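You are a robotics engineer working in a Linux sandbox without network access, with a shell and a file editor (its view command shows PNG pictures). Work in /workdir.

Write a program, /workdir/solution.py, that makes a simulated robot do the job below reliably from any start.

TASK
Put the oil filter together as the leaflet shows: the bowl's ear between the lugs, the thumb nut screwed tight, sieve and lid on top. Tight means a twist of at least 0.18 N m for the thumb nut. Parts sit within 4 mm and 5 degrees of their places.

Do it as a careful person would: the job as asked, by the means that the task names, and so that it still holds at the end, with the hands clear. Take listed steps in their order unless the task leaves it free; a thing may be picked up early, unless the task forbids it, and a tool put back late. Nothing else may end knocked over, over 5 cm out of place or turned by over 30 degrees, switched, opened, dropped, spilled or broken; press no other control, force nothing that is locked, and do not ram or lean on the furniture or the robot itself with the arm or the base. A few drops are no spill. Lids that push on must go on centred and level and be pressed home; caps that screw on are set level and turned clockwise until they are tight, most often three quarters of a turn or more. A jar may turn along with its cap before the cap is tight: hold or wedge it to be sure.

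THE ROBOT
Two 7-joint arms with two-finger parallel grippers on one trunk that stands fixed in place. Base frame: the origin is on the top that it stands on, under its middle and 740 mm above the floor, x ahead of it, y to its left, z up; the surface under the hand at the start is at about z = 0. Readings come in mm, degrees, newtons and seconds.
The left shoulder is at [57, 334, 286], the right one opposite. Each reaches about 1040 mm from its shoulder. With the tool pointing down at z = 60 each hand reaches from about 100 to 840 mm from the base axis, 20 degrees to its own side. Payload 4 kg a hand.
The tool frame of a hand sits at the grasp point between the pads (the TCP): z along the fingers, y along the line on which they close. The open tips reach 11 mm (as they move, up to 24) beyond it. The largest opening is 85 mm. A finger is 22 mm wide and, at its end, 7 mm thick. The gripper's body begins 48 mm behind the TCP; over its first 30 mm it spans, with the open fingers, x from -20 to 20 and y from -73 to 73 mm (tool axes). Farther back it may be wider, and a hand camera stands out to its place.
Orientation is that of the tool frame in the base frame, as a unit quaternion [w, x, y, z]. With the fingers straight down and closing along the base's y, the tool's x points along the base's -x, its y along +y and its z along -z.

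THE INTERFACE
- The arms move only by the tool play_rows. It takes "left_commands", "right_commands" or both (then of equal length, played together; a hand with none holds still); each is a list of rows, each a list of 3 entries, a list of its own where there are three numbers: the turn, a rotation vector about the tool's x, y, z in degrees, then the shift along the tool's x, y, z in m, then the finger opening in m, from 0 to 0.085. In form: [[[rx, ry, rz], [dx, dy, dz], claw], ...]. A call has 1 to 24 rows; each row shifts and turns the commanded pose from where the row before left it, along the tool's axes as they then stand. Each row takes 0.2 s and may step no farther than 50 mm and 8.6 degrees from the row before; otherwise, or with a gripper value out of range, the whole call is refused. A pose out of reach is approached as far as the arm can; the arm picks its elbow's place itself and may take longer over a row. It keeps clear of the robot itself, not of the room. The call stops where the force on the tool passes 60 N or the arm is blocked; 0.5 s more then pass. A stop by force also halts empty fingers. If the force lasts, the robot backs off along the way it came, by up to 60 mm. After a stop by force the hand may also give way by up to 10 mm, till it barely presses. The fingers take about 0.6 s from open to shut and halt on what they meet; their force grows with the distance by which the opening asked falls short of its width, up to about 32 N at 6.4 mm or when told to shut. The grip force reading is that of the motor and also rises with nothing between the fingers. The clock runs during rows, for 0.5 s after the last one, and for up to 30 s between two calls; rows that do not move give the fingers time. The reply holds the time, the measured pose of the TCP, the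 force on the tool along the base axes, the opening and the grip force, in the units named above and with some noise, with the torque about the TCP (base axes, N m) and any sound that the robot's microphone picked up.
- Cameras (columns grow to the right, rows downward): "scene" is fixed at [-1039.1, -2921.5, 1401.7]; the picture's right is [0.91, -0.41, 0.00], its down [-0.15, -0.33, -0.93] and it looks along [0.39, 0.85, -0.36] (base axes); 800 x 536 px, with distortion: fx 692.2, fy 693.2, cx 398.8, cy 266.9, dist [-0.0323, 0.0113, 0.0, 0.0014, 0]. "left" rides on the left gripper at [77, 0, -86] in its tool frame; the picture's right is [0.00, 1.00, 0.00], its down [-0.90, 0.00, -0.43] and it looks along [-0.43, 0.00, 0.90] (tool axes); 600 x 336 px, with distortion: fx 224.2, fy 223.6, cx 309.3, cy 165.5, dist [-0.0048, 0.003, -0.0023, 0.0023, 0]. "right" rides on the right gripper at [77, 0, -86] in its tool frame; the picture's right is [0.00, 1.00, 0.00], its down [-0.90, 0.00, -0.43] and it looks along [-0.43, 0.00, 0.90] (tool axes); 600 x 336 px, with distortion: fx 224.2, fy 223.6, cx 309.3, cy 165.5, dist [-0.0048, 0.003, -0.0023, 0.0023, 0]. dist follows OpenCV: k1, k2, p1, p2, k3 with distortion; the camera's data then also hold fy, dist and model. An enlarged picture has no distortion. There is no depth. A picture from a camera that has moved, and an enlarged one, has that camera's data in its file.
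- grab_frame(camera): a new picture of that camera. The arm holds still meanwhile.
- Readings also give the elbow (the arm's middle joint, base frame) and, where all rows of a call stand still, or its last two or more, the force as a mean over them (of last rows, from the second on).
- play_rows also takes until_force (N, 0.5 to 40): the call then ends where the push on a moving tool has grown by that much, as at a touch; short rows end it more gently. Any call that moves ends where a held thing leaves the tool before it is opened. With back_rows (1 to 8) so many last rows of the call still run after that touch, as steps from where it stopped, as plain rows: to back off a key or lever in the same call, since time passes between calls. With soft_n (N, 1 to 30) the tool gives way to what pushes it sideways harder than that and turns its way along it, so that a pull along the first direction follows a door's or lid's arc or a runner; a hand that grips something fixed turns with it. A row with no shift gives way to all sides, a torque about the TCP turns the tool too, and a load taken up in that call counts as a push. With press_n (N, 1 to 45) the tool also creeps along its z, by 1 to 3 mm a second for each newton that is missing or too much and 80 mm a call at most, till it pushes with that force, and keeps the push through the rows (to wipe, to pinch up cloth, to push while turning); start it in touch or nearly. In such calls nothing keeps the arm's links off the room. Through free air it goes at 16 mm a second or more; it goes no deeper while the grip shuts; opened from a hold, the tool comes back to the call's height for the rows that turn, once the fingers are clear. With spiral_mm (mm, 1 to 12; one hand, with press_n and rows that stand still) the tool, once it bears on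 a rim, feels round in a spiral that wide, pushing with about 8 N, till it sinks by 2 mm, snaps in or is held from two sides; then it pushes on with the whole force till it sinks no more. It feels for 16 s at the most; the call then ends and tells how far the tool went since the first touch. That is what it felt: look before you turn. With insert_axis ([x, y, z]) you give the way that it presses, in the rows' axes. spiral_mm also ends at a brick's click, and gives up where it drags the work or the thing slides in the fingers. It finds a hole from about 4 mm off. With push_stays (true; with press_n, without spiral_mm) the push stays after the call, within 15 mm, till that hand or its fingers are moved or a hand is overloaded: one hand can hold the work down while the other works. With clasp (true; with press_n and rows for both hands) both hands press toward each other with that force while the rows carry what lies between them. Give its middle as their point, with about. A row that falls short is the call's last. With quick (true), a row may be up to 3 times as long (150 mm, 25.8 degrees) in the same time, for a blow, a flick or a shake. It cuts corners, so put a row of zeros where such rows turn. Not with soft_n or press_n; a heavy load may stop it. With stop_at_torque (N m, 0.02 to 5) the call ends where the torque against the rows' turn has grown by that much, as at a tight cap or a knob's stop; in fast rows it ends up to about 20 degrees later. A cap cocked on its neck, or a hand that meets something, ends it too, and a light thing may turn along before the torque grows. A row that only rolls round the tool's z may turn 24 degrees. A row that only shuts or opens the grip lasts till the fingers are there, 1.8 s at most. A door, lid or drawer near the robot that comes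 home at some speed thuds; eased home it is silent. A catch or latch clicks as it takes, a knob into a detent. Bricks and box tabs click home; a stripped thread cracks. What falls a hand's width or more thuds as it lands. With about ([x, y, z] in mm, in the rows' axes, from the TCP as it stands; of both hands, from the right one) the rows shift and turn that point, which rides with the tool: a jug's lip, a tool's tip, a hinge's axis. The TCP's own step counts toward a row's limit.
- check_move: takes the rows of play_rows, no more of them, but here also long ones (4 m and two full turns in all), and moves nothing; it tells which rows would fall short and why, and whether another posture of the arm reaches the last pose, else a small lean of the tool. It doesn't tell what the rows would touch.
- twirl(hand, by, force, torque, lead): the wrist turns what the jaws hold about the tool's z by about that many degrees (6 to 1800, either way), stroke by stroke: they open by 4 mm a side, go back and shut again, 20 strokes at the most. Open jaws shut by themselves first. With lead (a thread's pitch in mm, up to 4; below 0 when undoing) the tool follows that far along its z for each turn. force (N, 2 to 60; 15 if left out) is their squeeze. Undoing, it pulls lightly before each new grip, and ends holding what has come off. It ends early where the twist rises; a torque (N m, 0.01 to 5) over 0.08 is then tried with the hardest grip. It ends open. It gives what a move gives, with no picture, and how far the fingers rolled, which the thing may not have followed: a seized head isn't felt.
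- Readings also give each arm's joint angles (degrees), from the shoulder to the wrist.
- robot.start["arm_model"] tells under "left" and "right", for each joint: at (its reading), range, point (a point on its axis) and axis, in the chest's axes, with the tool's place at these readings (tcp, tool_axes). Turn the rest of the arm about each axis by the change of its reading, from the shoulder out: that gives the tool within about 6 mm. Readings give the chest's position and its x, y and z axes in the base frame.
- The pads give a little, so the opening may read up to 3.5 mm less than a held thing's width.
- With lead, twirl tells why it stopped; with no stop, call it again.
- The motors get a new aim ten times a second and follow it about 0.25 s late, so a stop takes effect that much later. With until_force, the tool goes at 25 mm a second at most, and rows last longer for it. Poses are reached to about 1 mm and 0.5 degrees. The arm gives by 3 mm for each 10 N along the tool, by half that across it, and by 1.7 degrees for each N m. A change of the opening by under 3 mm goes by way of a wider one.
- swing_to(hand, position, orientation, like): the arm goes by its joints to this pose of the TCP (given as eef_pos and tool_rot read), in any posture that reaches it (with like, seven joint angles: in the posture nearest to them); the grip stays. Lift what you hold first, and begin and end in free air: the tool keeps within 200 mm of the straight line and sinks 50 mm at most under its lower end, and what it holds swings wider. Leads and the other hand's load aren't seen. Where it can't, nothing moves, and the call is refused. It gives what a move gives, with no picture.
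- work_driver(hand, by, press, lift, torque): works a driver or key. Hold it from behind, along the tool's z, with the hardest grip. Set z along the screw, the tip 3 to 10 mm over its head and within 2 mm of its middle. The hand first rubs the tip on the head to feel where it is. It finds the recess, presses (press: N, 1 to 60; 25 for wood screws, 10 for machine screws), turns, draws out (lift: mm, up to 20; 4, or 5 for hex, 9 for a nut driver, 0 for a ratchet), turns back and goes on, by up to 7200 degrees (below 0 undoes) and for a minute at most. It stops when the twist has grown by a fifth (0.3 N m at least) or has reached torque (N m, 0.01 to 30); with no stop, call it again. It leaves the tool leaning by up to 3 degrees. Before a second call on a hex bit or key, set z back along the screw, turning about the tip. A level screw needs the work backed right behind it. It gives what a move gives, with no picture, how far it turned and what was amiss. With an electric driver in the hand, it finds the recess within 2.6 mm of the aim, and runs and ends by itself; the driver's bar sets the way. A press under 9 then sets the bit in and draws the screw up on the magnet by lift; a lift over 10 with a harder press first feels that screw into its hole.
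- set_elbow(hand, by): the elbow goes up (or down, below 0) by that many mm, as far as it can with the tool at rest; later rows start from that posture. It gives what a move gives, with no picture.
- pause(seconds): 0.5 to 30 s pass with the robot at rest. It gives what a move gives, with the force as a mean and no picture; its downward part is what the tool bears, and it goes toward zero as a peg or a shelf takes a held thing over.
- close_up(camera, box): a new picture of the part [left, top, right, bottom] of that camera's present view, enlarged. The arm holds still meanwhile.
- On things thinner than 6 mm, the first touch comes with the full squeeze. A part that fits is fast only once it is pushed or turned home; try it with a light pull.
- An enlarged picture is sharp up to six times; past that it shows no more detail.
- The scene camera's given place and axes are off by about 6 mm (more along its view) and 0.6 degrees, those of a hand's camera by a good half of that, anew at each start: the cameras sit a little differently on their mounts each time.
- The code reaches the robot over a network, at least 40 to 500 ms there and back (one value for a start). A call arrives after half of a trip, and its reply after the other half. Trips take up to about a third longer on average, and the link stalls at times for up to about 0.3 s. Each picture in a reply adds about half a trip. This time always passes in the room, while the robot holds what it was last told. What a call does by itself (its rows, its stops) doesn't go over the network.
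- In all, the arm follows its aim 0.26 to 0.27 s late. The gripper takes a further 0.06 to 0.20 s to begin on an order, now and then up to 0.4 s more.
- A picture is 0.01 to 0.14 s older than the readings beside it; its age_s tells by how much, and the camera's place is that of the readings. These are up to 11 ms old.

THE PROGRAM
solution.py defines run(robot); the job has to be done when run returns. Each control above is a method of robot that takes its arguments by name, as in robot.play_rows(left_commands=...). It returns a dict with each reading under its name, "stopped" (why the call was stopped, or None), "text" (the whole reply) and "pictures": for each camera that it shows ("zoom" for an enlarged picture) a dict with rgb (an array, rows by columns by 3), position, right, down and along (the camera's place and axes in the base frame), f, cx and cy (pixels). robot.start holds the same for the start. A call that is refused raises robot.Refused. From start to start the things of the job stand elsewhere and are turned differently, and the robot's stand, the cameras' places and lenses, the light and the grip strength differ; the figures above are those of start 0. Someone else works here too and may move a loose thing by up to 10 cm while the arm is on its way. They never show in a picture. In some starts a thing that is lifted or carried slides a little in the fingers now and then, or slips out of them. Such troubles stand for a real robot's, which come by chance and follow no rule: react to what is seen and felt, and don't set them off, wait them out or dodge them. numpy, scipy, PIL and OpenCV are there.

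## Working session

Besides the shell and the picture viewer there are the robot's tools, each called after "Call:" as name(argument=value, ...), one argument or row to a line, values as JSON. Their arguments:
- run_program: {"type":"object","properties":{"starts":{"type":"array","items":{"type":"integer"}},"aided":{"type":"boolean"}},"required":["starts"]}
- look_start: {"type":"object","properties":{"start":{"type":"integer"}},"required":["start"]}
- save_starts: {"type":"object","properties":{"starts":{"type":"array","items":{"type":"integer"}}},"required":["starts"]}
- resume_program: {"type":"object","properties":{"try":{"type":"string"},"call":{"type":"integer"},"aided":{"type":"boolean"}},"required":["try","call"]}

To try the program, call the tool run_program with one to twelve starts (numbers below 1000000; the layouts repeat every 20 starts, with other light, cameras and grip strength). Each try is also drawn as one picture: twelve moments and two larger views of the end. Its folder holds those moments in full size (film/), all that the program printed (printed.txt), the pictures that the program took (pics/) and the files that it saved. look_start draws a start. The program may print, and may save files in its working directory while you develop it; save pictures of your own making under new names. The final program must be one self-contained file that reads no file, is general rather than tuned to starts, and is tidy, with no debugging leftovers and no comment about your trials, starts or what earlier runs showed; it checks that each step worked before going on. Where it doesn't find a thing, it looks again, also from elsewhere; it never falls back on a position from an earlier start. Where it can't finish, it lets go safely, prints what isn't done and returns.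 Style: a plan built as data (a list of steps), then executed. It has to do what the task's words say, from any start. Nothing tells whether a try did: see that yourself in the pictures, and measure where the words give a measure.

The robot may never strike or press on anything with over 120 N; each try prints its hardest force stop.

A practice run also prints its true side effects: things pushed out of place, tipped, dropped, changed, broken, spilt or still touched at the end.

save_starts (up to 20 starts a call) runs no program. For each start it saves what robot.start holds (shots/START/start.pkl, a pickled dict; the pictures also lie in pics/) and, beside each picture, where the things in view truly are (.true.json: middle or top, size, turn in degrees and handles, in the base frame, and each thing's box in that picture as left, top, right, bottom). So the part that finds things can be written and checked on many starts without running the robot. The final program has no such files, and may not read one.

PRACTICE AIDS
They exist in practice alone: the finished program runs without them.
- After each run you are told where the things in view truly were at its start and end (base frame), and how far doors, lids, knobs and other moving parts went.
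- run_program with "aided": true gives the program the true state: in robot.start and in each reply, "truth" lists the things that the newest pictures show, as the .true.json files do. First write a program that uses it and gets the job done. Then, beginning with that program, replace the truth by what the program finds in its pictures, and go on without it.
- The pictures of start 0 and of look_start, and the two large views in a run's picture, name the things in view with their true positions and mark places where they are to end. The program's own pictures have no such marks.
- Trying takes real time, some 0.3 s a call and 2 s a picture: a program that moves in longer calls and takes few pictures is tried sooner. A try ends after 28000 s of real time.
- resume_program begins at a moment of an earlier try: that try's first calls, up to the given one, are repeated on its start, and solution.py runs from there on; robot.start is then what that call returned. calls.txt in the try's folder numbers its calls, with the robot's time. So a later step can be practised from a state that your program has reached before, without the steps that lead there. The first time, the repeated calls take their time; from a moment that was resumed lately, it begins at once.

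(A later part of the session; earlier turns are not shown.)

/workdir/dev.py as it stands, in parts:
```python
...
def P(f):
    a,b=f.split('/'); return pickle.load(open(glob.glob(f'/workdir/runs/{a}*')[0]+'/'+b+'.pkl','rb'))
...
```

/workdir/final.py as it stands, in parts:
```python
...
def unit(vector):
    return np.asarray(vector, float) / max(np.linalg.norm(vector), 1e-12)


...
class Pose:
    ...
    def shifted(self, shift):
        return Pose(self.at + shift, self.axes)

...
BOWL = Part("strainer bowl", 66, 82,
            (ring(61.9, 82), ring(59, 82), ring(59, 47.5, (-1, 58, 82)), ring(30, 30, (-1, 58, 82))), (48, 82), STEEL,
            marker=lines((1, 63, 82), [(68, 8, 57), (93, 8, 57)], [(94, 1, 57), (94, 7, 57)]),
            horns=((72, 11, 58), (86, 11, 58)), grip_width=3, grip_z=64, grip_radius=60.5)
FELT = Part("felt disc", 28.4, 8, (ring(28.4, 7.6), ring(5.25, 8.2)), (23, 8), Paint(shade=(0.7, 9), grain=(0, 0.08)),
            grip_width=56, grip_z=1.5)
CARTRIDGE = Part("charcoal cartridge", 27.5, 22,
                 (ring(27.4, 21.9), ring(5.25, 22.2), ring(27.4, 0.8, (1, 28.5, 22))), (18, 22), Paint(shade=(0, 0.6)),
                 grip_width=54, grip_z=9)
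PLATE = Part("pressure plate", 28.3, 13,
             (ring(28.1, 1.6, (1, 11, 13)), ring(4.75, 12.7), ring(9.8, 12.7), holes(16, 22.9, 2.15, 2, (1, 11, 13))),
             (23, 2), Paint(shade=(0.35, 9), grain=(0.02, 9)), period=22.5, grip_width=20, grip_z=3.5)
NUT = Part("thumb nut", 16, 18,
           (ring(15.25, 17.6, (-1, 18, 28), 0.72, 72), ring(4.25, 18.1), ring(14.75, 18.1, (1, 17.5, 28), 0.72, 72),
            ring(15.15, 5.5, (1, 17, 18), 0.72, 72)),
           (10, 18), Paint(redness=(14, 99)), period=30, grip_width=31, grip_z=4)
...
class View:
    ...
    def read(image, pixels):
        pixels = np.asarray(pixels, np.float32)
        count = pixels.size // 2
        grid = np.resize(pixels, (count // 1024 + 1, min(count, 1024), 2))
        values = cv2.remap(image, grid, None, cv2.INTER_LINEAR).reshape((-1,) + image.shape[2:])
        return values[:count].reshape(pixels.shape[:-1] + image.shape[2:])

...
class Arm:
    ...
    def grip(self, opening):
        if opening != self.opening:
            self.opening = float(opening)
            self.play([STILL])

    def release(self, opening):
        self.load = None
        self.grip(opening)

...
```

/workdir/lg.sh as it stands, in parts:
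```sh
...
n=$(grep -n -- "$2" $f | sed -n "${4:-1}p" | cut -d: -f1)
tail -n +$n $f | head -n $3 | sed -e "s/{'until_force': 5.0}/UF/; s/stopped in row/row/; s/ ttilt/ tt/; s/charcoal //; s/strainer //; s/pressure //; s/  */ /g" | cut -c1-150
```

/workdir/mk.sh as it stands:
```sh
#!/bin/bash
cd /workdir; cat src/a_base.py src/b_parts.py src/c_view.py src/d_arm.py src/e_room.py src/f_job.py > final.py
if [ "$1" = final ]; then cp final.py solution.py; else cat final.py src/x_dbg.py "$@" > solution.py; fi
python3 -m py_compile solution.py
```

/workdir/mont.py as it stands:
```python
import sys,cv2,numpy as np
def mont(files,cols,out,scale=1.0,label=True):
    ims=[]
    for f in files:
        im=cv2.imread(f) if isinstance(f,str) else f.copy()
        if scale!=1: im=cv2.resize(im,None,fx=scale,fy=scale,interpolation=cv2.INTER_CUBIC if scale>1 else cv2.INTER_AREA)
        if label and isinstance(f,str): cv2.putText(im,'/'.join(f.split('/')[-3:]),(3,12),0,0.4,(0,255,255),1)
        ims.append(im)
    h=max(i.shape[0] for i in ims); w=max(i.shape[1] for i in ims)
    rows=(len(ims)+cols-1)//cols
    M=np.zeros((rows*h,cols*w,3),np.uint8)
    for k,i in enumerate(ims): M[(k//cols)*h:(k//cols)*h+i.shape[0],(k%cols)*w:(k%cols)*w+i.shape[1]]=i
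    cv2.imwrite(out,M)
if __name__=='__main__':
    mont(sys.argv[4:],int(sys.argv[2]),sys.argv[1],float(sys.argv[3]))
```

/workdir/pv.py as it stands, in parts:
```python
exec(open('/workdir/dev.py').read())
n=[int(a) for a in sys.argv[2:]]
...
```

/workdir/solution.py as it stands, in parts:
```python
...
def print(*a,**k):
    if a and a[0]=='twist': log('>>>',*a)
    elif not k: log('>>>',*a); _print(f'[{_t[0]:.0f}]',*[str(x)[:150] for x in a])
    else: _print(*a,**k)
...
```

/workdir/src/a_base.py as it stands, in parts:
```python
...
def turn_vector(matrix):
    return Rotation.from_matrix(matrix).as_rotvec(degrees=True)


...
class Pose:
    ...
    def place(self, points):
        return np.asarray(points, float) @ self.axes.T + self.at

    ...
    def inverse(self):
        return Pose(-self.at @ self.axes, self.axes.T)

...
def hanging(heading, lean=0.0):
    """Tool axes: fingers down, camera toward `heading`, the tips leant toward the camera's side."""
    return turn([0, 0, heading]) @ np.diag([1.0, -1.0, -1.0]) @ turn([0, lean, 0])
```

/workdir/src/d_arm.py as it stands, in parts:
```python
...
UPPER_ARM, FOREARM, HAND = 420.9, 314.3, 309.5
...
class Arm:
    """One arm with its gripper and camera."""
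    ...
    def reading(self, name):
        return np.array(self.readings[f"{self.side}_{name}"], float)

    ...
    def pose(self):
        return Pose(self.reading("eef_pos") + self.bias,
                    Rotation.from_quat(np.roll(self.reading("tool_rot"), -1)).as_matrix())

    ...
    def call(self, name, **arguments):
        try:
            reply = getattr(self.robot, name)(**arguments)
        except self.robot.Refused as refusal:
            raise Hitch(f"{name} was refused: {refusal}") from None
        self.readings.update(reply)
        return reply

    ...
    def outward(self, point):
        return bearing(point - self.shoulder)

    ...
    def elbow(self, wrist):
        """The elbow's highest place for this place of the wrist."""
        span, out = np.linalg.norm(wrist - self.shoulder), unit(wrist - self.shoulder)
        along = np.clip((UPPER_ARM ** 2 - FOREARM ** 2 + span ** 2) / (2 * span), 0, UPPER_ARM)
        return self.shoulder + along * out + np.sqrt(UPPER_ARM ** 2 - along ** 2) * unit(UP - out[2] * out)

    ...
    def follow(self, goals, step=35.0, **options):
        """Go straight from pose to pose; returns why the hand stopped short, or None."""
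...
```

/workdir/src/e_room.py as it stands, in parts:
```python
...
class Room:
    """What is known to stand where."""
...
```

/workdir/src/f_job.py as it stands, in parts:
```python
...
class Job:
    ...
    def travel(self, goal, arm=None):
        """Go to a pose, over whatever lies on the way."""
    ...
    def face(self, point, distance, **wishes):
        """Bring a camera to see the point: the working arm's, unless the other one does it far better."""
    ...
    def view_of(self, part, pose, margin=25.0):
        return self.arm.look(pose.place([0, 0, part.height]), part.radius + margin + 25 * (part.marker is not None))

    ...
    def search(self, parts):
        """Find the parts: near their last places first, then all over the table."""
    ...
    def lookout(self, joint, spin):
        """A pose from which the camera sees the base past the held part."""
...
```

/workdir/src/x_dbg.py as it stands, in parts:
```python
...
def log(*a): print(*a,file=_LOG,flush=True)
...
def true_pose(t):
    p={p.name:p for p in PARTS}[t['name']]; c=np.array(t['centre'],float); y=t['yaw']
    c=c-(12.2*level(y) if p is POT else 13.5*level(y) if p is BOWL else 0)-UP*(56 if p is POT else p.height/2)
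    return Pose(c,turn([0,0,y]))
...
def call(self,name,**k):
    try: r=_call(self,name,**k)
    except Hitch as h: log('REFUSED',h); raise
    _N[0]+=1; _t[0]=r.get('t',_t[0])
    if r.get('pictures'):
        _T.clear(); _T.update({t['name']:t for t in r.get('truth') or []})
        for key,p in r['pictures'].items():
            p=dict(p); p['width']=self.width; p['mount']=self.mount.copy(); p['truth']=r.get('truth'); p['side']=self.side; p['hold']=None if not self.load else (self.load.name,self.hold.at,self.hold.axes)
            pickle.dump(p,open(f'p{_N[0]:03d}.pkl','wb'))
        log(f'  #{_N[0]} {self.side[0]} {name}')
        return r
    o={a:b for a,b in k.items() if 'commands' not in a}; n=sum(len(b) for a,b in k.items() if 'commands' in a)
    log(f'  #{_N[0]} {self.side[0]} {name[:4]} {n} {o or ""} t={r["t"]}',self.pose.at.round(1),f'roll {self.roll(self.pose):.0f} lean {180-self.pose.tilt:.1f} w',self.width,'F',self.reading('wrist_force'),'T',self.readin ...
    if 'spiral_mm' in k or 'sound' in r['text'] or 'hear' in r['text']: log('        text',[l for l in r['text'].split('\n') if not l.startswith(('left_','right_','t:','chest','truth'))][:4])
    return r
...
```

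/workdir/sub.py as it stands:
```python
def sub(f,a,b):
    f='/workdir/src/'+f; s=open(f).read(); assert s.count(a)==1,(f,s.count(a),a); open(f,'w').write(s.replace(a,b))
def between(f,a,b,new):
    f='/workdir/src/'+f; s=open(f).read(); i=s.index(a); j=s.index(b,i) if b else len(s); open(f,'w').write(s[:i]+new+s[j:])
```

View /workdir/runs/021_start70/film/10_412s.png

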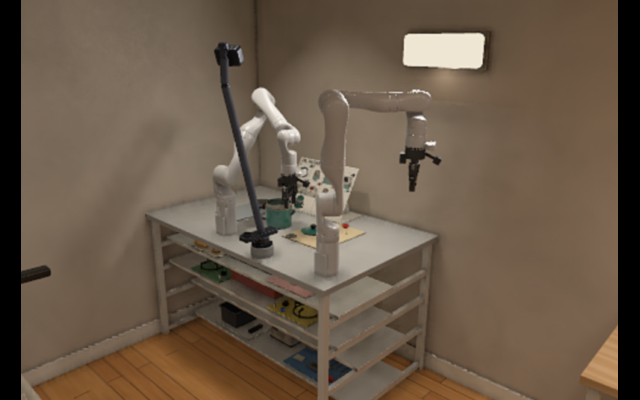

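```bash
cd /workdir && grep " l play\| l set_" runs/021_start70/log.txt | sed -e "s/{'until_force': 5.0}/UF/; s/  */ /g" | cut -c1-90 | sed -n '1,200p' | awk 'NR>8' | grep -v "UF\|play 1 " | tail -48 | head -34; cat runs/021_start70/pics/1[45]*zoom.json | head -c 1200; grep -c "set_" runs/02*/log.txt | tr '\n' ' '
```

```text
 #78 l play 11 t=201.2 [354.2 265.6 164.6] roll 140 lean 0.5 w 3.1 F [-0.6 0.3 -1.9] T [ 0
 #85 l play 4 t=212.9 [353.9 262.3 178.7] roll 140 lean 1.0 w 10.9 F [ 0.2 0.2 -0.1] T [ 0
 #87 l play 13 t=218.0 [287.6 182.8 297.9] roll 100 lean 14.9 w 85.2 F [-0.2 -1. -0.2] T [
 #89 l play 19 t=225.2 [228.9 599.9 380.3] roll 2 lean 0.1 w 85.2 F [ 0.8 -0.2 0.2] T [ 0.
 #96 l set_ 0 {'hand': 'left', 'by': 300} t=249.4 [229.3 599.4 380.1] roll 2 lean 0.1 w 85
 #97 l play 24 t=255.3 [215.6 110. 179. ] roll 21 lean 3.0 w 85.2 F [-1.1 0. 0.3] T [-0.02
 #98 l play 15 t=259.0 [ 64.2 -106.8 72.1] roll 29 lean 4.4 w 85.2 F [-0.4 -0.2 -0.8] T [-
 #101 l play 2 t=263.0 [ 64.9 -108.4 36.3] roll 29 lean 0.2 w 68.2 F [0.2 0.1 0.1] T [ 0.0
 #104 l play 3 t=268.5 [ 66.1 -107.7 41.2] roll 29 lean 0.4 w 56.8 F [-0.1 0.1 0.1] T [-0.
 #106 l play 23 t=275.0 [306.5 226.6 168.1] roll 34 lean 0.1 w 56.8 F [ 0.4 0.4 -0.2] T [ 
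 #116 l play 4 t=292.8 [304.7 226.8 148. ] roll 36 lean 0.1 w 63.9 F [0.3 0.5 0.1] T [-0.0
 #118 l play 6 t=296.1 [290.8 225.9 267.1] roll 32 lean 0.3 w 84.6 F [-0.4 0. -0.6] T [ 0.
 #120 l play 18 t=303.8 [231. 599.7 381. ] roll 2 lean 0.2 w 84.6 F [-0.1 -0.1 -0.7] T [-0
 #148 l play 24 t=374.4 [257.9 146.7 185.9] roll -47 lean 13.5 w 84.6 F [ 0.9 -0.4 -0.2] T
 #149 l play 3 t=375.8 [238.3 106.4 157.3] roll -52 lean 15.1 w 84.6 F [ 0.3 -0.6 0.3] T [
 #151 l set_ 0 {'hand': 'left', 'by': 300} t=380.1 [238.2 106.6 157.1] roll -52 lean 15.1 
 #152 l play 12 t=383.6 [231.7 62.7 167.4] roll -7 lean 1.7 w 84.6 F [ 0.6 -0.4 -0.4] T [ 
 #154 l set_ 0 {'hand': 'left', 'by': 300} t=385.7 [231.7 63. 167.5] roll -7 lean 1.6 w 84
 #155 l play 9 t=388.2 [239.3 107.1 156.7] roll -52 lean 15.0 w 84.6 F [ 0.2 0.2 -0.1] T [
 #157 l set_ 0 {'hand': 'left', 'by': 300} t=394.2 [239.5 107.1 155.6] roll -52 lean 15.0 
 #158 l play 12 t=397.6 [231.4 62.8 166.8] roll -7 lean 1.8 w 84.6 F [1.3 1. 0.1] T [ 0. -
 #160 l set_ 0 {'hand': 'left', 'by': 300} t=399.7 [231.7 62.8 166.8] roll -7 lean 1.7 w 8
 #161 l play 9 t=402.2 [239.7 106.9 155.5] roll -52 lean 15.1 w 84.6 F [ 0.3 0.2 -0.4] T [
 #163 l set_ 0 {'hand': 'left', 'by': 300} t=408.4 [240.2 106.6 156.8] roll -52 lean 15.0 
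 #164 l play 12 t=411.8 [230.7 63.7 167.8] roll -7 lean 1.7 w 84.6 F [-0.2 0.7 -0.7] T [ 0
 #166 l set_ 0 {'hand': 'left', 'by': 300} t=413.8 [230.7 63.6 167.9] roll -7 lean 1.6 w 8
 #167 l play 9 t=416.4 [239.9 107.2 154.4] roll -52 lean 15.0 w 84.6 F [ 0.4 0.3 -0.5] T [
 #169 l set_ 0 {'hand': 'left', 'by': 300} t=422.1 [239.7 107.1 154.5] roll -52 lean 14.9 
 #170 l play 12 t=425.4 [231. 62.8 167.5] roll -7 lean 1.7 w 84.6 F [-0.1 0.7 -0.7] T [ 0.
 #172 l set_ 0 {'hand': 'left', 'by': 300} t=427.4 [231.2 63.3 167.6] roll -7 lean 1.7 w 8
 #173 l play 9 t=430.0 [238.8 107.2 155.1] roll -52 lean 14.7 w 84.6 F [-0.1 0.4 -0.5] T [
 #175 l set_ 0 {'hand': 'left', 'by': 300} t=435.9 [239.5 107.1 155.5] roll -52 lean 14.7 
 #176 l play 12 t=439.1 [230.5 62.5 167.7] roll -7 lean 1.7 w 84.6 F [-0.4 0. 0.8] T [ 0.0
 #178 l set_ 0 {'hand': 'left', 'by': 300} t=441.2 [230.5 62.9 167.5] roll -7 lean 1.7 w 8
{"position": [380.6, 245.7, 215.9], "right": [0.2263, -0.9741, 0.0004], "down": [-0.8786, -0.204, 0.4318], "along": [-0.4206, -0.098, -0.9019], "f": 220.1, "cx": 309.8, "cy": 162.3, "age_s": 0.04}{"position": [380.7, 245.5, 216.0], "right": [0.2258, -0.9742, 0.0004], "down": [-0.8788, -0.2035, 0.4316], "along": [-0.4204, -0.0978, -0.902], "f": 484.2, "cx": 301.0, "cy": 55.0, "age_s": 0.029}{"position": [366.9, 236.4, 353.3], "right": [0.1305, -0.9915, 0.0036], "down": [-0.8967, -0.1164, 0.427], "along": [-0.4228, -0.059, -0.9043], "f": 299.6, "cx": 301.7, "cy": 218.3, "age_s": 0.049}{"position": [641.7, -173.8, 258.8], "right": [0.2586, -0.966, -0.0041], "down": [-0.9497, -0.2551, 0.1814], "along": [-0.1763, -0.0431, -0.9834], "f": 607.8, "cx": 299.0, "cy": 272.9, "age_s": 0.046}{"position": [680.6, -244.0, 168.9], "right": [-0.8627, -0.5057, -0.003], "down": [-0.4451, 0.7565, 0.4791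], "along": [-0.2401, 0.4147, -0.8778], "f": 524.0, "cx": 303.0, "cy": 162.8, "age_s": 0.023}runs/020_start52/log.txt:7 runs/020_start53/log.txt:11 runs/020_start54/log.txt:8 runs/020_start55/log.txt:6 runs/020_start56/log.txt:6 runs/020_start57/log.txt:8 runs/020_start67/log.txt:5 runs/020_start71/log.txt:10 runs/021_start58/log.txt:9 runs/021_start59/log.txt:8 runs/021_start60/log.txt:8 runs/021_start61/log.txt:9 runs/021_start62/log.txt:15 runs/021_start63/log.txt:10 runs/021_start64/log.txt:9 runs/021_start65/log.txt:9 runs/021_start66/log.txt:11 runs/021_start68/log.txt:7 runs/021_start69/log.txt:12 runs/021_start70/log.txt:25 
```

```bash
cd /workdir && cat src/a_base.py src/b_parts.py src/c_view.py src/d_arm.py src/e_room.py > solution.py && cat >> solution.py <<'E'
def run(robot):
    np.set_printoptions(suppress=True,precision=1,linewidth=200)
    R=dict(robot.start)
    if 'pictures' not in R or 'left' not in R['pictures']: robot.start.setdefault('pictures',{}).update(left=None,right=None)
    a=Arm(robot,'left',R,Room())
    def st(t): print(t,a.pose.at,a.reading('joint angles'),a.reading('elbow'),a.elbow(a.pose.place([0,0,-HAND])))
    st('start')
    goal=Pose([229.1,58.3,89],hanging(a.outward(np.array([229.1,58.3,89]))-2))
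    def chk():
        c=a.pose.inverse()@goal
        print(robot.check_move(left_commands=[[turn_vector(c.axes).tolist(),(c.at/1000).tolist(),0.085]])['text'][-500:])
    chk()
    r=a.call('set_elbow',hand='left',by=300); print(r['stopped'],[l for l in r['text'].split('\n') if not l.startswith(('left_','right_','t:','chest','truth'))]); st('elbow')
    print(a.follow([Pose([229.1,58.3,200],goal.axes)])); st('up')
    chk()
    print(a.follow([goal])); st('down')
    print([l for l in a.readings['text'].split('\n') if not l.startswith(('left_','right_','t:','chest','truth'))])
    print(a.follow([Pose([300,100,330],goal.axes)])); st('up')
    r=a.call('set_elbow',hand='left',by=300); st('elbow')
    r=a.call('set_elbow',hand='left',by=-100); st('elbow-')
    r=a.call('set_elbow',hand='left',by=300); st('elbow')
E
```

```text
(no output)
```

Call:
resume_program(
  try="021_start70",
  call=150,
)

```text
start 70: the program ran to its end; ended at 386 s after 9 calls; force stops 0; side effects: none; picture: runs/022_start70/film.png
truly, at the start (base frame, mm): oil pot middle [301.0, 238.0, 56.0], turned 116.0 degrees; strainer bowl middle [299.0, 530.0, 49.0], turned -89.0 degrees; felt disc middle [66.0, -108.0, 4.0], turned 98.0 degrees; charcoal cartridge middle [640.0, -174.0, 11.0], turned -117.0 degrees; pressure plate middle [229.0, 58.0, 15.0], turned -175.0 degrees; crumb sieve middle [445.0, 521.0, 21.0], turned -92.0 degrees; oil pot lid middle [345.0, 24.0, 27.0], turned -90.0 degrees; thumb nut middle [496.0, -52.0, 17.0], turned 88.0 degrees; oil filter leaflet middle [630.0, 234.0, 133.0], turned -90.0 degrees; grey prep board middle [357.0, 524.0, 4.0], turned -92.0 degrees; beige prep board middle [365.0, -31.0, 7.0], turned -90.0 degrees
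truly, at the end (base frame, mm): oil pot middle [301.0, 238.0, 56.0], turned 116.0 degrees; strainer bowl middle [301.0, 241.0, 85.0], turned 117.0 degrees; charcoal cartridge middle [307.0, 230.0, 67.0], turned -68.0 degrees; pressure plate middle [229.0, 58.0, 15.0], turned -175.0 degrees; crumb sieve middle [445.0, 521.0, 21.0], turned -92.0 degrees; oil pot lid middle [345.0, 24.0, 27.0], turned -90.0 degrees; thumb nut middle [496.0, -52.0, 17.0], turned 88.0 degrees; beige prep board middle [365.0, -31.0, 7.0], turned -90.0 degrees; oil filter leaflet middle [630.0, 234.0, 133.0], turned -90.0 degrees
start [238.1 106.4 162.6] [ 89.1   8.2  59.7 136.  -34.3  40.6  99.7] [ 68.7 264.8 702.7] [ 96.1 303.4 704.5]
every row is in reach
None ['left hand out of reach, approached as far as the arm can: row 1']
elbow [238.2 106.3 162.8] [ 89.1   8.2  59.8 136.  -34.3  40.6  99.7] [ 68.8 263.4 700.5] [ 96.  303.4 704.5]
None
up [229.8  59.  200. ] [120.7  27.2  86.6 119.4 -30.6  62.6  40.8] [-31.9 154.7 658.1] [ 97.8 269.3 700.8]
every row is in reach
None
down [228.9  58.3  88.6] [103.8  36.7  66.1 129.  -49.5  46.5  56.6] [  9.6  77.2 619. ] [148.6 188.9 672.5]
["left joints allow a turn about the tool's z of: [250.0, -60.0]"]
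None
up [300.2 100.4 331. ] [118.3  17.6  96.9 100.3 -17.9  82.3  41.3] [  8.8 208.7 685.8] [ 77.9 313.  706.2]
elbow [300.7  99.6 330.3] [116.6   9.2  85.  100.1  -9.4  79.3  30. ] [ 38.1 260.8 700.6] [ 78.7 312.2 706.1]
elbow- [300.7  99.6 330.2] [107.8  39.5 113.8 100.1 -35.9  96.8  67. ] [-10.5  67.6 607.1] [ 79.2 311.6 706.1]
elbow [300.6  99.6 330.3] [116.8   9.3  85.3 100.2  -9.4  79.3  30.1] [ 39.  262.6 701.3] [ 78.6 312.2 706.1]
```

```bash
cd /workdir && python3 - <<'E'
from sub import *
sub('x_dbg.py',"""'T',self.reading('wrist_torque'),""","""'T',self.reading('wrist_torque'),'J',self.reading('joint angles').round().astype(int),'dE',int(np.linalg.norm(self.reading('elbow')-self.elbow(self.pose.place([0,0,-HAND])))),""")
sub('x_dbg.py',"""if 'spiral_mm' in k or""","""if 'spiral_mm' in k or 'reach' in r['text'] or 'short' in r['text'] or""")
E
cat > src/y_drop.py <<'E'

# practice only: let go of one small part over the bowl, photograph it, and end
class _End(Exception): pass
_sb=Job.sight_base; _D={}
def sight_base(self,joint,spin):
    if not _D:
        rng=np.random.default_rng(int(abs(self.arm.lens['f'])*1000)+int(self.arm.lens['rgb'].sum())%1000)
        _D.update(part=[FELT,CARTRIDGE,PLATE,NUT][rng.integers(4)],d=rng.uniform(6,58))
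    if joint.part is not _D['part']: return _sb(self,joint,spin)
    arm=self.arm; goal=self.lookout(joint,spin); back=unit((arm.pose.at-goal.at)*[1,1,0])
    self.travel(goal.shifted(back*_D['d'])); arm.release(joint.part.grip_width+6); arm.grip(85)
    for roll in (0,-100,100):
        b=self.room.places[BOWL]
        self.face(b.place([0,0,82]),200,roll=roll,lean=0,up=10); self.view_of(BOWL,b,margin=-15)
    t=_T.get(joint.part.name); 
    print('DROP',joint.part.name,round(_D['d']),'pic',_N[0],t and (np.array(t['centre'])-true_pose(_T[BOWL.name]).at).round(),t and t['tilt'])
    raise _End
Job.sight_base=sight_base
_run=run
def run(robot):
    try: _run(robot)
    except _End: pass
E
./mk.sh src/y_drop.py
```

```text
(no output)
```

Call:
run_program(
  starts=[70,101,102,103,104,105,106,107,108,109,111,112],
  aided=true,
)

```text
start 70: the program ran to its end; ended at 396 s after 169 calls; force stops 0; side effects: none; picture: runs/023_start70/film.png
truly, at the start (base frame, mm): oil pot middle [301.0, 238.0, 56.0], turned 116.0 degrees; strainer bowl middle [299.0, 530.0, 49.0], turned -89.0 degrees; felt disc middle [66.0, -108.0, 4.0], turned 98.0 degrees; charcoal cartridge middle [640.0, -174.0, 11.0], turned -117.0 degrees; pressure plate middle [229.0, 58.0, 15.0], turned -175.0 degrees; crumb sieve middle [445.0, 521.0, 21.0], turned -92.0 degrees; oil pot lid middle [345.0, 24.0, 27.0], turned -90.0 degrees; thumb nut middle [496.0, -52.0, 17.0], turned 88.0 degrees; oil filter leaflet middle [630.0, 234.0, 133.0], turned -90.0 degrees; grey prep board middle [357.0, 524.0, 4.0], turned -92.0 degrees; beige prep board middle [365.0, -31.0, 7.0], turned -90.0 degrees
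truly, at the end (base frame, mm): oil pot middle [301.0, 238.0, 56.0], turned 116.0 degrees; strainer bowl middle [300.0, 241.0, 85.0], turned 116.0 degrees; felt disc middle [306.0, 229.0, 52.0], turned 147.0 degrees; charcoal cartridge middle [316.0, 216.0, 98.0], turned -172.0 degrees; pressure plate middle [229.0, 58.0, 15.0], turned -175.0 degrees; crumb sieve middle [445.0, 521.0, 21.0], turned -92.0 degrees; oil pot lid middle [345.0, 24.0, 27.0], turned -90.0 degrees; thumb nut middle [496.0, -52.0, 17.0], turned 88.0 degrees; oil filter leaflet middle [630.0, 234.0, 133.0], turned -90.0 degrees; beige prep board middle [365.0, -31.0, 7.0], turned -90.0 degrees; grey prep board middle [357.0, 524.0, 4.0], turned -92.0 degrees; party platter middle [235.0, 234.0, -145.0], turned -90.0 degrees
[285] put the felt disc on the stud: the felt disc has left the fingers
[395] DROP charcoal cartridge 39 pic 169 [ 10. -13.  54.] 100

start 101: the program ran to its end; ended at 252 s after 114 calls; force stops 0; side effects: none; picture: runs/023_start101/film.png
truly, at the start (base frame, mm): oil pot middle [374.0, 230.0, 56.0], turned 2.0 degrees; strainer bowl middle [278.0, 485.0, 49.0], turned 42.0 degrees; felt disc middle [189.0, -111.0, 9.0], turned -123.0 degrees; charcoal cartridge middle [434.0, -233.0, 11.0], turned -123.0 degrees; pressure plate middle [312.0, -219.0, 7.0], turned 85.0 degrees; crumb sieve middle [432.0, 504.0, 21.0], turned -80.0 degrees; oil pot lid middle [345.0, 24.0, 27.0], turned -90.0 degrees; thumb nut middle [514.0, -34.0, 17.0], turned -116.0 degrees; oil filter leaflet middle [630.0, 234.0, 133.0], turned -90.0 degrees; beige prep board middle [365.0, -31.0, 7.0], turned -90.0 degrees; grey prep board middle [345.0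, 489.0, 4.0], turned -80.0 degrees
truly, at the end (base frame, mm): oil pot middle [374.0, 230.0, 56.0], turned 2.0 degrees; strainer bowl middle [375.0, 230.0, 85.0], turned 3.0 degrees; felt disc middle [348.0, 217.0, 98.0], turned -79.0 degrees; charcoal cartridge middle [434.0, -233.0, 11.0], turned -123.0 degrees; pressure plate middle [312.0, -219.0, 7.0], turned 85.0 degrees; crumb sieve middle [432.0, 504.0, 21.0], turned -80.0 degrees; oil pot lid middle [345.0, 24.0, 27.0], turned -90.0 degrees; thumb nut middle [514.0, -34.0, 17.0], turned -116.0 degrees; oil filter leaflet middle [630.0, 234.0, 133.0], turned -90.0 degrees; beige prep board middle [365.0, -31.0, 7.0], turned -90.0 degrees; grey prep board middle [345.0, 489.0, 4.0], turned -80.0 degrees; party platter middle [235.0, 234.0, -145.0], turned -90.0 degrees
[252] DROP felt disc 18 pic 114 [-14. -12.  54.] 36

start 102: the program ran to its end; ended at 387 s after 163 calls; force stops 0; side effects: none; picture: runs/023_start102/film.png
truly, at the start (base frame, mm): oil pot middle [252.0, 265.0, 56.0], turned -169.0 degrees; strainer bowl middle [272.0, 524.0, 49.0], turned 26.0 degrees; felt disc middle [193.0, 8.0, 10.0], turned 47.0 degrees; charcoal cartridge middle [256.0, -150.0, 19.0], turned 116.0 degrees; pressure plate middle [602.0, -122.0, 7.0], turned -154.0 degrees; crumb sieve middle [425.0, 501.0, 21.0], turned -96.0 degrees; oil pot lid middle [345.0, 24.0, 27.0], turned -90.0 degrees; thumb nut middle [501.0, -22.0, 17.0], turned 152.0 degrees; beige prep board middle [365.0, -31.0, 7.0], turned -90.0 degrees; grey prep board middle [338.0, 510.0, 4.0], turned -96.0 degrees; oil filter leaflet middle [630.0, 234.0, 133.0], turned -90.0 degrees
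truly, at the end (base frame, mm): oil pot middle [252.0, 265.0, 56.0], turned -169.0 degrees; strainer bowl middle [250.0, 264.0, 85.0], turned -168.0 degrees; felt disc middle [263.0, 267.0, 52.0], turned 75.0 degrees; charcoal cartridge middle [264.0, 267.0, 67.0], turned -154.0 degrees; pressure plate middle [280.0, 247.0, 101.0], turned -105.0 degrees; crumb sieve middle [425.0, 501.0, 21.0], turned -96.0 degrees; oil pot lid middle [345.0, 24.0, 27.0], turned -90.0 degrees; thumb nut middle [501.0, -22.0, 17.0], turned 152.0 degrees; grey prep board middle [338.0, 510.0, 4.0], turned -96.0 degrees; oil filter leaflet middle [630.0, 234.0, 133.0], turned -90.0 degrees; beige prep board middle [365.0, -31.0, 7.0], turned -90.0 degrees
[387] DROP pressure plate 26 pic 163 [ 17. -20.  57.] 23

start 103: the program ran to its end; ended at 268 s after 113 calls; force stops 0; side effects: none; picture: runs/023_start103/film.png
truly, at the start (base frame, mm): oil pot middle [401.0, 135.0, 56.0], turned -131.0 degrees; strainer bowl middle [253.0, 415.0, 49.0], turned 96.0 degrees; felt disc middle [233.0, -236.0, 12.0], turned -48.0 degrees; charcoal cartridge middle [478.0, -312.0, 11.0], turned -134.0 degrees; pressure plate middle [446.0, -179.0, 15.0], turned -177.0 degrees; crumb sieve middle [430.0, 398.0, 21.0], turned -94.0 degrees; oil pot lid middle [345.0, -76.0, 27.0], turned -90.0 degrees; thumb nut middle [516.0, -156.0, 17.0], turned 162.0 degrees; oil filter leaflet middle [633.0, 147.0, 133.0], turned -90.0 degrees; beige prep board middle [365.0, -131.0, 7.0], turned -90.0 degrees; grey prep board middle [342.0, 405.0, 4.0], turned -94.0 degrees
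truly, at the end (base frame, mm): oil pot middle [401.0, 135.0, 56.0], turned -131.0 degrees; strainer bowl middle [399.0, 132.0, 85.0], turned -131.0 degrees; felt disc middle [401.0, 117.0, 86.0], turned 21.0 degrees; charcoal cartridge middle [478.0, -312.0, 11.0], turned -134.0 degrees; pressure plate middle [446.0, -179.0, 15.0], turned -177.0 degrees; crumb sieve middle [430.0, 398.0, 21.0], turned -94.0 degrees; oil pot lid middle [345.0, -76.0, 27.0], turned -90.0 degrees; thumb nut middle [516.0, -156.0, 17.0], turned 162.0 degrees; oil filter leaflet middle [633.0, 147.0, 133.0], turned -90.0 degrees; beige prep board middle [365.0, -131.0, 7.0], turned -90.0 degrees; grey prep board middle [342.0, 405.0, 4.0], turned -94.0 degrees
[268] DROP felt disc 37 pic 113 [ -7. -25.  42.] 45

start 104: the program ran to its end; ended at 288 s after 135 calls; force stops 0; side effects: none; picture: runs/023_start104/film.png
truly, at the start (base frame, mm): oil pot middle [332.0, 263.0, 56.0], turned -173.0 degrees; strainer bowl middle [289.0, 539.0, 49.0], turned 26.0 degrees; felt disc middle [228.0, 97.0, 12.0], turned -88.0 degrees; charcoal cartridge middle [270.0, -246.0, 11.0], turned 84.0 degrees; pressure plate middle [485.0, -185.0, 11.0], turned 24.0 degrees; crumb sieve middle [442.0, 515.0, 21.0], turned -96.0 degrees; oil pot lid middle [345.0, 24.0, 27.0], turned -90.0 degrees; thumb nut middle [490.0, -51.0, 17.0], turned 33.0 degrees; beige prep board middle [365.0, -31.0, 7.0], turned -90.0 degrees; oil filter leaflet middle [630.0, 234.0, 133.0], turned -90.0 degrees
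truly, at the end (base frame, mm): oil pot middle [332.0, 263.0, 56.0], turned -173.0 degrees; strainer bowl middle [329.0, 262.0, 85.0], turned -173.0 degrees; felt disc middle [343.0, 263.0, 52.0], turned -49.0 degrees; charcoal cartridge middle [344.0, 247.0, 99.0], turned -32.0 degrees; pressure plate middle [485.0, -185.0, 11.0], turned 24.0 degrees; crumb sieve middle [442.0, 515.0, 21.0], turned -96.0 degrees; oil pot lid middle [345.0, 24.0, 27.0], turned -90.0 degrees; thumb nut middle [490.0, -51.0, 17.0], turned 33.0 degrees; oil filter leaflet middle [630.0, 234.0, 133.0], turned -90.0 degrees; grey prep board middle [354.0, 524.0, 4.0], turned -96.0 degrees; beige prep board middle [365.0, -31.0, 7.0], turned -90.0 degrees
[288] DROP charcoal cartridge 54 pic 135 [  2. -17.  55.] 107

start 105: the program ran to its end; ended at 303 s after 137 calls; force stops 0; side effects: none; picture: runs/023_start105/film.png
truly, at the start (base frame, mm): oil pot middle [345.0, 184.0, 56.0], turned -103.0 degrees; strainer bowl middle [225.0, 430.0, 49.0], turned 34.0 degrees; felt disc middle [418.0, -49.0, 12.0], turned 2.0 degrees; charcoal cartridge middle [551.0, -95.0, 11.0], turned 1.0 degrees; pressure plate middle [377.0, -270.0, 7.0], turned -178.0 degrees; crumb sieve middle [379.0, 427.0, 21.0], turned -88.0 degrees; oil pot lid middle [295.0, -26.0, 27.0], turned -90.0 degrees; thumb nut middle [447.0, -161.0, 17.0], turned -90.0 degrees; oil filter leaflet middle [580.0, 184.0, 133.0], turned -90.0 degrees; beige prep board middle [315.0, -81.0, 7.0], turned -90.0 degrees; grey prep board middle [291.0, 425.0, 4.0], turned -88.0 degrees
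truly, at the end (base frame, mm): oil pot middle [345.0, 184.0, 56.0], turned -103.0 degrees; strainer bowl middle [344.0, 181.0, 85.0], turned -104.0 degrees; felt disc middle [348.0, 193.0, 52.0], turned 20.0 degrees; charcoal cartridge middle [357.0, 177.0, 98.0], turned 32.0 degrees; pressure plate middle [377.0, -270.0, 7.0], turned -178.0 degrees; crumb sieve middle [379.0, 427.0, 21.0], turned -88.0 degrees; oil pot lid middle [295.0, -26.0, 27.0], turned -90.0 degrees; thumb nut middle [447.0, -161.0, 17.0], turned -90.0 degrees; oil filter leaflet middle [580.0, 184.0, 133.0], turned -90.0 degrees; grey prep board middle [291.0, 425.0, 4.0], turned -88.0 degrees; beige prep board middle [315.0, -81.0, 7.0], turned -90.0 degrees
[303] DROP charcoal cartridge 28 pic 137 [ 10. -17.  54.] 59

start 106: the program ran to its end; ended at 448 s after 196 calls; force stops 0; side effects: none; picture: runs/023_start106/film.png
truly, at the start (base frame, mm): oil pot middle [256.0, 260.0, 56.0], turned 178.0 degrees; strainer bowl middle [278.0, 533.0, 49.0], turned 28.0 degrees; felt disc middle [469.0, -231.0, 4.0], turned 46.0 degrees; charcoal cartridge middle [124.0, 1.0, 11.0], turned -18.0 degrees; pressure plate middle [371.0, -171.0, 12.0], turned -140.0 degrees; crumb sieve middle [431.0, 515.0, 21.0], turned -94.0 degrees; oil pot lid middle [326.0, 22.0, 27.0], turned -62.0 degrees; thumb nut middle [501.0, -48.0, 17.0], turned 26.0 degrees; oil filter leaflet middle [630.0, 234.0, 133.0], turned -90.0 degrees; beige prep board middle [365.0, -31.0, 7.0], turned -90.0 degrees; grey prep board middle [344.0, 522.0, 4.0], turned -94.0 degrees
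truly, at the end (base frame, mm): oil pot middle [256.0, 259.0, 56.0], turned 178.0 degrees; strainer bowl middle [256.0, 259.0, 85.0], turned 179.0 degrees; felt disc middle [270.0, 259.0, 52.0], turned 121.0 degrees; charcoal cartridge middle [269.0, 260.0, 67.0], turned -23.0 degrees; pressure plate middle [269.0, 259.0, 84.0], turned -97.0 degrees; crumb sieve middle [431.0, 515.0, 21.0], turned -94.0 degrees; oil pot lid middle [326.0, 22.0, 27.0], turned -62.0 degrees; thumb nut middle [282.0, 237.0, 92.0], turned -147.0 degrees; grey prep board middle [344.0, 522.0, 4.0], turned -94.0 degrees; oil filter leaflet middle [630.0, 234.0, 133.0], turned -90.0 degrees; beige prep board middle [365.0, -31.0, 7.0], turned -90.0 degrees
[448] DROP thumb nut 53 pic 196 [ 13. -22.  48.] 149

start 107: the program ran to its end; ended at 251 s after 107 calls; force stops 0; side effects: none; picture: runs/023_start107/film.png
truly, at the start (base frame, mm): oil pot middle [370.0, 136.0, 56.0], turned -163.0 degrees; strainer bowl middle [238.0, 357.0, 49.0], turned -156.0 degrees; felt disc middle [224.0, -171.0, 12.0], turned 113.0 degrees; charcoal cartridge middle [627.0, -235.0, 11.0], turned 97.0 degrees; pressure plate middle [397.0, -176.0, 15.0], turned -178.0 degrees; crumb sieve middle [428.0, 370.0, 21.0], turned -96.0 degrees; oil pot lid middle [345.0, -76.0, 27.0], turned -90.0 degrees; thumb nut middle [504.0, -226.0, 17.0], turned 31.0 degrees; oil filter leaflet middle [630.0, 134.0, 133.0], turned -90.0 degrees; beige prep board middle [365.0, -131.0, 7.0], turned -90.0 degrees; grey prep board middle [341.0, 380.0, 4.0], turned -96.0 degrees
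truly, at the end (base frame, mm): oil pot middle [370.0, 136.0, 56.0], turned -163.0 degrees; strainer bowl middle [369.0, 134.0, 85.0], turned -163.0 degrees; felt disc middle [373.0, 114.0, 99.0], turned 131.0 degrees; charcoal cartridge middle [627.0, -235.0, 11.0], turned 97.0 degrees; pressure plate middle [397.0, -176.0, 15.0], turned -178.0 degrees; crumb sieve middle [428.0, 370.0, 21.0], turned -96.0 degrees; oil pot lid middle [345.0, -76.0, 27.0], turned -90.0 degrees; thumb nut middle [504.0, -226.0, 17.0], turned 31.0 degrees; oil filter leaflet middle [630.0, 134.0, 133.0], turned -90.0 degrees; grey prep board middle [341.0, 380.0, 4.0], turned -96.0 degrees; beige prep board middle [365.0, -131.0, 7.0], turned -90.0 degrees
[250] DROP felt disc 24 pic 107 [ -9. -24.  55.] 22

start 108: the program ran to its end; ended at 354 s after 156 calls; force stops 0; side effects: none; picture: runs/023_start108/film.png
truly, at the start (base frame, mm): oil pot middle [227.0, 238.0, 56.0], turned -4.0 degrees; strainer bowl middle [174.0, 462.0, 49.0], turned 172.0 degrees; felt disc middle [103.0, 60.0, 12.0], turned -132.0 degrees; charcoal cartridge middle [301.0, -89.0, 19.0], turned -52.0 degrees; pressure plate middle [312.0, -233.0, 7.0], turned -34.0 degrees; crumb sieve middle [342.0, 515.0, 21.0], turned -88.0 degrees; oil pot lid middle [245.0, 24.0, 27.0], turned -90.0 degrees; thumb nut middle [406.0, -92.0, 17.0], turned -104.0 degrees; beige prep board middle [265.0, -31.0, 7.0], turned -90.0 degrees; oil filter leaflet middle [530.0, 234.0, 133.0], turned -90.0 degrees; grey prep board middle [254.0, 511.0, 4.0], turned -88.0 degrees
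truly, at the end (base frame, mm): oil pot middle [227.0, 238.0, 56.0], turned -4.0 degrees; strainer bowl middle [229.0, 238.0, 85.0], turned -4.0 degrees; felt disc middle [216.0, 240.0, 52.0], turned -127.0 degrees; charcoal cartridge middle [216.0, 240.0, 67.0], turned -28.0 degrees; pressure plate middle [224.0, 218.0, 100.0], turned 22.0 degrees; crumb sieve middle [342.0, 515.0, 21.0], turned -88.0 degrees; oil pot lid middle [245.0, 24.0, 27.0], turned -90.0 degrees; thumb nut middle [406.0, -92.0, 17.0], turned -104.0 degrees; oil filter leaflet middle [530.0, 234.0, 133.0], turned -90.0 degrees; beige prep board middle [265.0, -31.0, 7.0], turned -90.0 degrees; grey prep board middle [254.0, 511.0, 4.0], turned -88.0 degrees
[354] DROP pressure plate 27 pic 156 [  8. -21.  56.] 30

start 109: the program ran to its end; ended at 354 s after 133 calls; force stops 0; side effects: none; picture: runs/023_start109/film.png
truly, at the start (base frame, mm): oil pot middle [254.0, 234.0, 56.0], turned -96.0 degrees; strainer bowl middle [196.0, 495.0, 49.0], turned 32.0 degrees; felt disc middle [119.0, -128.0, 12.0], turned -167.0 degrees; charcoal cartridge middle [484.0, -68.0, 11.0], turned 6.0 degrees; pressure plate middle [104.0, 81.0, 15.0], turned -6.0 degrees; crumb sieve middle [351.0, 489.0, 21.0], turned -90.0 degrees; oil pot lid middle [238.0, 28.0, 27.0], turned -91.0 degrees; thumb nut middle [369.0, -55.0, 17.0], turned 54.0 degrees; beige prep board middle [257.0, -27.0, 7.0], turned -91.0 degrees; oil filter leaflet middle [530.0, 234.0, 133.0], turned -90.0 degrees; grey prep board middle [263.0, 488.0, 4.0], turned -90.0 degrees
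truly, at the end (base frame, mm): oil pot middle [254.0, 234.0, 56.0], turned -96.0 degrees; strainer bowl middle [253.0, 233.0, 85.0], turned -96.0 degrees; felt disc middle [254.0, 248.0, 52.0], turned -177.0 degrees; charcoal cartridge middle [272.0, 240.0, 99.0], turned 46.0 degrees; pressure plate middle [104.0, 81.0, 15.0], turned -6.0 degrees; crumb sieve middle [351.0, 489.0, 21.0], turned -90.0 degrees; oil pot lid middle [238.0, 28.0, 27.0], turned -91.0 degrees; thumb nut middle [369.0, -55.0, 17.0], turned 54.0 degrees; oil filter leaflet middle [530.0, 234.0, 133.0], turned -90.0 degrees; grey prep board middle [263.0, 488.0, 4.0], turned -90.0 degrees; beige prep board middle [257.0, -27.0, 7.0], turned -91.0 degrees
[213] set the bowl in the pot, its ear between the lugs: the strainer bowl has left the fingers
[353] DROP charcoal cartridge 26 pic 133 [18. -6. 55.] 61

start 111: the program ran to its end; ended at 370 s after 165 calls; force stops 0; side effects: none; picture: runs/023_start111/film.png
truly, at the start (base frame, mm): oil pot middle [172.0, 156.0, 56.0], turned 178.0 degrees; strainer bowl middle [262.0, 360.0, 49.0], turned 94.0 degrees; felt disc middle [198.0, -228.0, 10.0], turned 162.0 degrees; charcoal cartridge middle [329.0, 90.0, 11.0], turned 0.0 degrees; pressure plate middle [231.0, -117.0, 15.0], turned 170.0 degrees; crumb sieve middle [435.0, 372.0, 21.0], turned -86.0 degrees; oil pot lid middle [345.0, -76.0, 27.0], turned -90.0 degrees; thumb nut middle [497.0, -211.0, 17.0], turned -90.0 degrees; oil filter leaflet middle [630.0, 134.0, 133.0], turned -90.0 degrees; beige prep board middle [365.0, -131.0, 7.0], turned -90.0 degrees; grey prep board middle [348.0, 366.0, 4.0], turned -86.0 degrees
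truly, at the end (base frame, mm): oil pot middle [172.0, 156.0, 56.0], turned 178.0 degrees; strainer bowl middle [170.0, 157.0, 85.0], turned 178.0 degrees; felt disc middle [183.0, 155.0, 52.0], turned 146.0 degrees; charcoal cartridge middle [184.0, 156.0, 67.0], turned -22.0 degrees; pressure plate middle [193.0, 103.0, 133.0], turned -168.0 degrees; crumb sieve middle [435.0, 372.0, 21.0], turned -86.0 degrees; oil pot lid middle [345.0, -76.0, 27.0], turned -90.0 degrees; thumb nut middle [497.0, -211.0, 17.0], turned -90.0 degrees; grey prep board middle [348.0, 366.0, 4.0], turned -86.0 degrees; beige prep board middle [365.0, -131.0, 7.0], turned -90.0 degrees; oil filter leaflet middle [630.0, 134.0, 133.0], turned -90.0 degrees
[370] DROP pressure plate 55 pic 165 [ 10. -54.  89.] 0

start 112: the program ran to its end; ended at 441 s after 182 calls; force stops 0; side effects: none; picture: runs/023_start112/film.png
truly, at the start (base frame, mm): oil pot middle [312.0, 162.0, 56.0], turned -15.0 degrees; strainer bowl middle [296.0, 433.0, 49.0], turned 32.0 degrees; felt disc middle [360.0, -264.0, 11.0], turned -170.0 degrees; charcoal cartridge middle [109.0, -63.0, 11.0], turned -153.0 degrees; pressure plate middle [506.0, -310.0, 7.0], turned -147.0 degrees; crumb sieve middle [450.0, 426.0, 21.0], turned -90.0 degrees; oil pot lid middle [331.0, -75.0, 27.0], turned 36.0 degrees; thumb nut middle [515.0, -196.0, 17.0], turned -14.0 degrees; oil filter leaflet middle [630.0, 134.0, 133.0], turned -90.0 degrees; beige prep board middle [365.0, -131.0, 7.0], turned -90.0 degrees; grey prep board middle [362.0, 426.0, 4.0], turned -90.0 degrees
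truly, at the end (base frame, mm): oil pot middle [312.0, 162.0, 56.0], turned -15.0 degrees; strainer bowl middle [314.0, 162.0, 85.0], turned -15.0 degrees; felt disc middle [300.0, 166.0, 52.0], turned -102.0 degrees; charcoal cartridge middle [300.0, 167.0, 67.0], turned -176.0 degrees; pressure plate middle [314.0, 133.0, 99.0], turned -122.0 degrees; crumb sieve middle [450.0, 426.0, 21.0], turned -90.0 degrees; oil pot lid middle [331.0, -75.0, 27.0], turned 36.0 degrees; thumb nut middle [515.0, -196.0, 17.0], turned -14.0 degrees; oil filter leaflet middle [630.0, 134.0, 133.0], turned -90.0 degrees; grey prep board middle [362.0, 426.0, 4.0], turned -90.0 degrees; beige prep board middle [365.0, -131.0, 7.0], turned -90.0 degrees
[382] put the pressure plate on the stud: the pressure plate has left the fingers
[441] DROP pressure plate 42 pic 182 [ 13. -32.  55.] 63
```

```bash
cd /workdir && cat > t_drop.py <<'E'
exec(open('/workdir/dev.py').read())
D=[(70,169),(101,114),(102,163),(103,113),(104,135),(105,137),(106,196),(107,107),(108,156),(109,133),(111,165),(112,182)]
if __name__=='__main__':
    ims=[]
    for s,n in D:
        im=np.ascontiguousarray(P(f'023_start{s}/p{n:03d}')['rgb'][:,132:468,::-1]); cv2.putText(im,f'{s}',(3,14),0,0.5,(0,255,255),1); ims.append(im)
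    mont(ims,4,'v/a.png',1.0)
E
python3 t_drop.py; python3 - <<'E'
import re,glob,numpy as np
for f in sorted(glob.glob('/workdir/runs/023*/log.txt')):
    o=[]
    for side in 'lr':
        J=np.array([[int(x) for x in m.group(1).split()]+[int(m.group(2))] for l in open(f) if f' {side} play' in l[:18] for m in [re.search(r'J \[([^\]]*)\] dE (\d+)',l)] if m])
        o.append(f'{side}: J1 {J[:,0].min()}..{J[:,0].max()} J2 {J[:,1].min()}..{J[:,1].max()} J3 {J[:,2].min()}..{J[:,2].max()} J5 {J[:,4].min()}..{J[:,4].max()} dE {J[:,7].max()}')
    print(f[14:26],*o)
E
```

```text
023_start101 l: J1 -53..67 J2 -30..44 J3 -47..74 J5 -17..43 dE 176 r: J1 -26..60 J2 -2..46 J3 -48..67 J5 0..28 dE 129
023_start102 l: J1 -28..93 J2 -29..36 J3 -8..80 J5 -28..27 dE 205 r: J1 -9..80 J2 -19..63 J3 -45..77 J5 -17..33 dE 133
023_start103 l: J1 -45..84 J2 -34..59 J3 -60..81 J5 -27..31 dE 252 r: J1 -20..44 J2 -2..31 J3 -31..56 J5 0..23 dE 66
023_start104 l: J1 -24..92 J2 -23..39 J3 -29..78 J5 -22..17 dE 147 r: J1 3..73 J2 -4..54 J3 -44..75 J5 -26..25 dE 117
023_start105 l: J1 -49..66 J2 -42..48 J3 -47..83 J5 -18..24 dE 319 r: J1 -20..73 J2 -2..51 J3 -39..47 J5 -26..20 dE 103
023_start106 l: J1 -20..128 J2 -27..42 J3 16..151 J5 -31..20 dE 168 r: J1 -9..93 J2 -11..57 J3 -69..80 J5 -45..35 dE 166
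023_start107 l: J1 -48..73 J2 -34..46 J3 -42..73 J5 -15..26 dE 255 r: J1 -32..67 J2 -4..61 J3 -48..40 J5 -12..27 dE 125
023_start108 l: J1 -42..67 J2 -29..32 J3 -34..83 J5 -11..16 dE 213 r: J1 -2..76 J2 -19..52 J3 -45..77 J5 -1..33 dE 130
023_start109 l: J1 -42..54 J2 -27..28 J3 -29..60 J5 -13..10 dE 164 r: J1 -3..83 J2 -30..59 J3 -30..70 J5 -37..28 dE 213
023_start111 l: J1 -47..78 J2 -33..56 J3 -46..68 J5 -20..33 dE 230 r: J1 -21..94 J2 -4..64 J3 -54..43 J5 -24..31 dE 131
023_start112 l: J1 -44..74 J2 -31..45 J3 -42..74 J5 -14..26 dE 204 r: J1 -17..73 J2 -2..47 J3 -47..56 J5 -36..26 dE 105
023_start70/ l: J1 -18..93 J2 -33..42 J3 -18..80 J5 -26..30 dE 230 r: J1 3..80 J2 -16..56 J3 -52..79 J5 -39..30 dE 140
```

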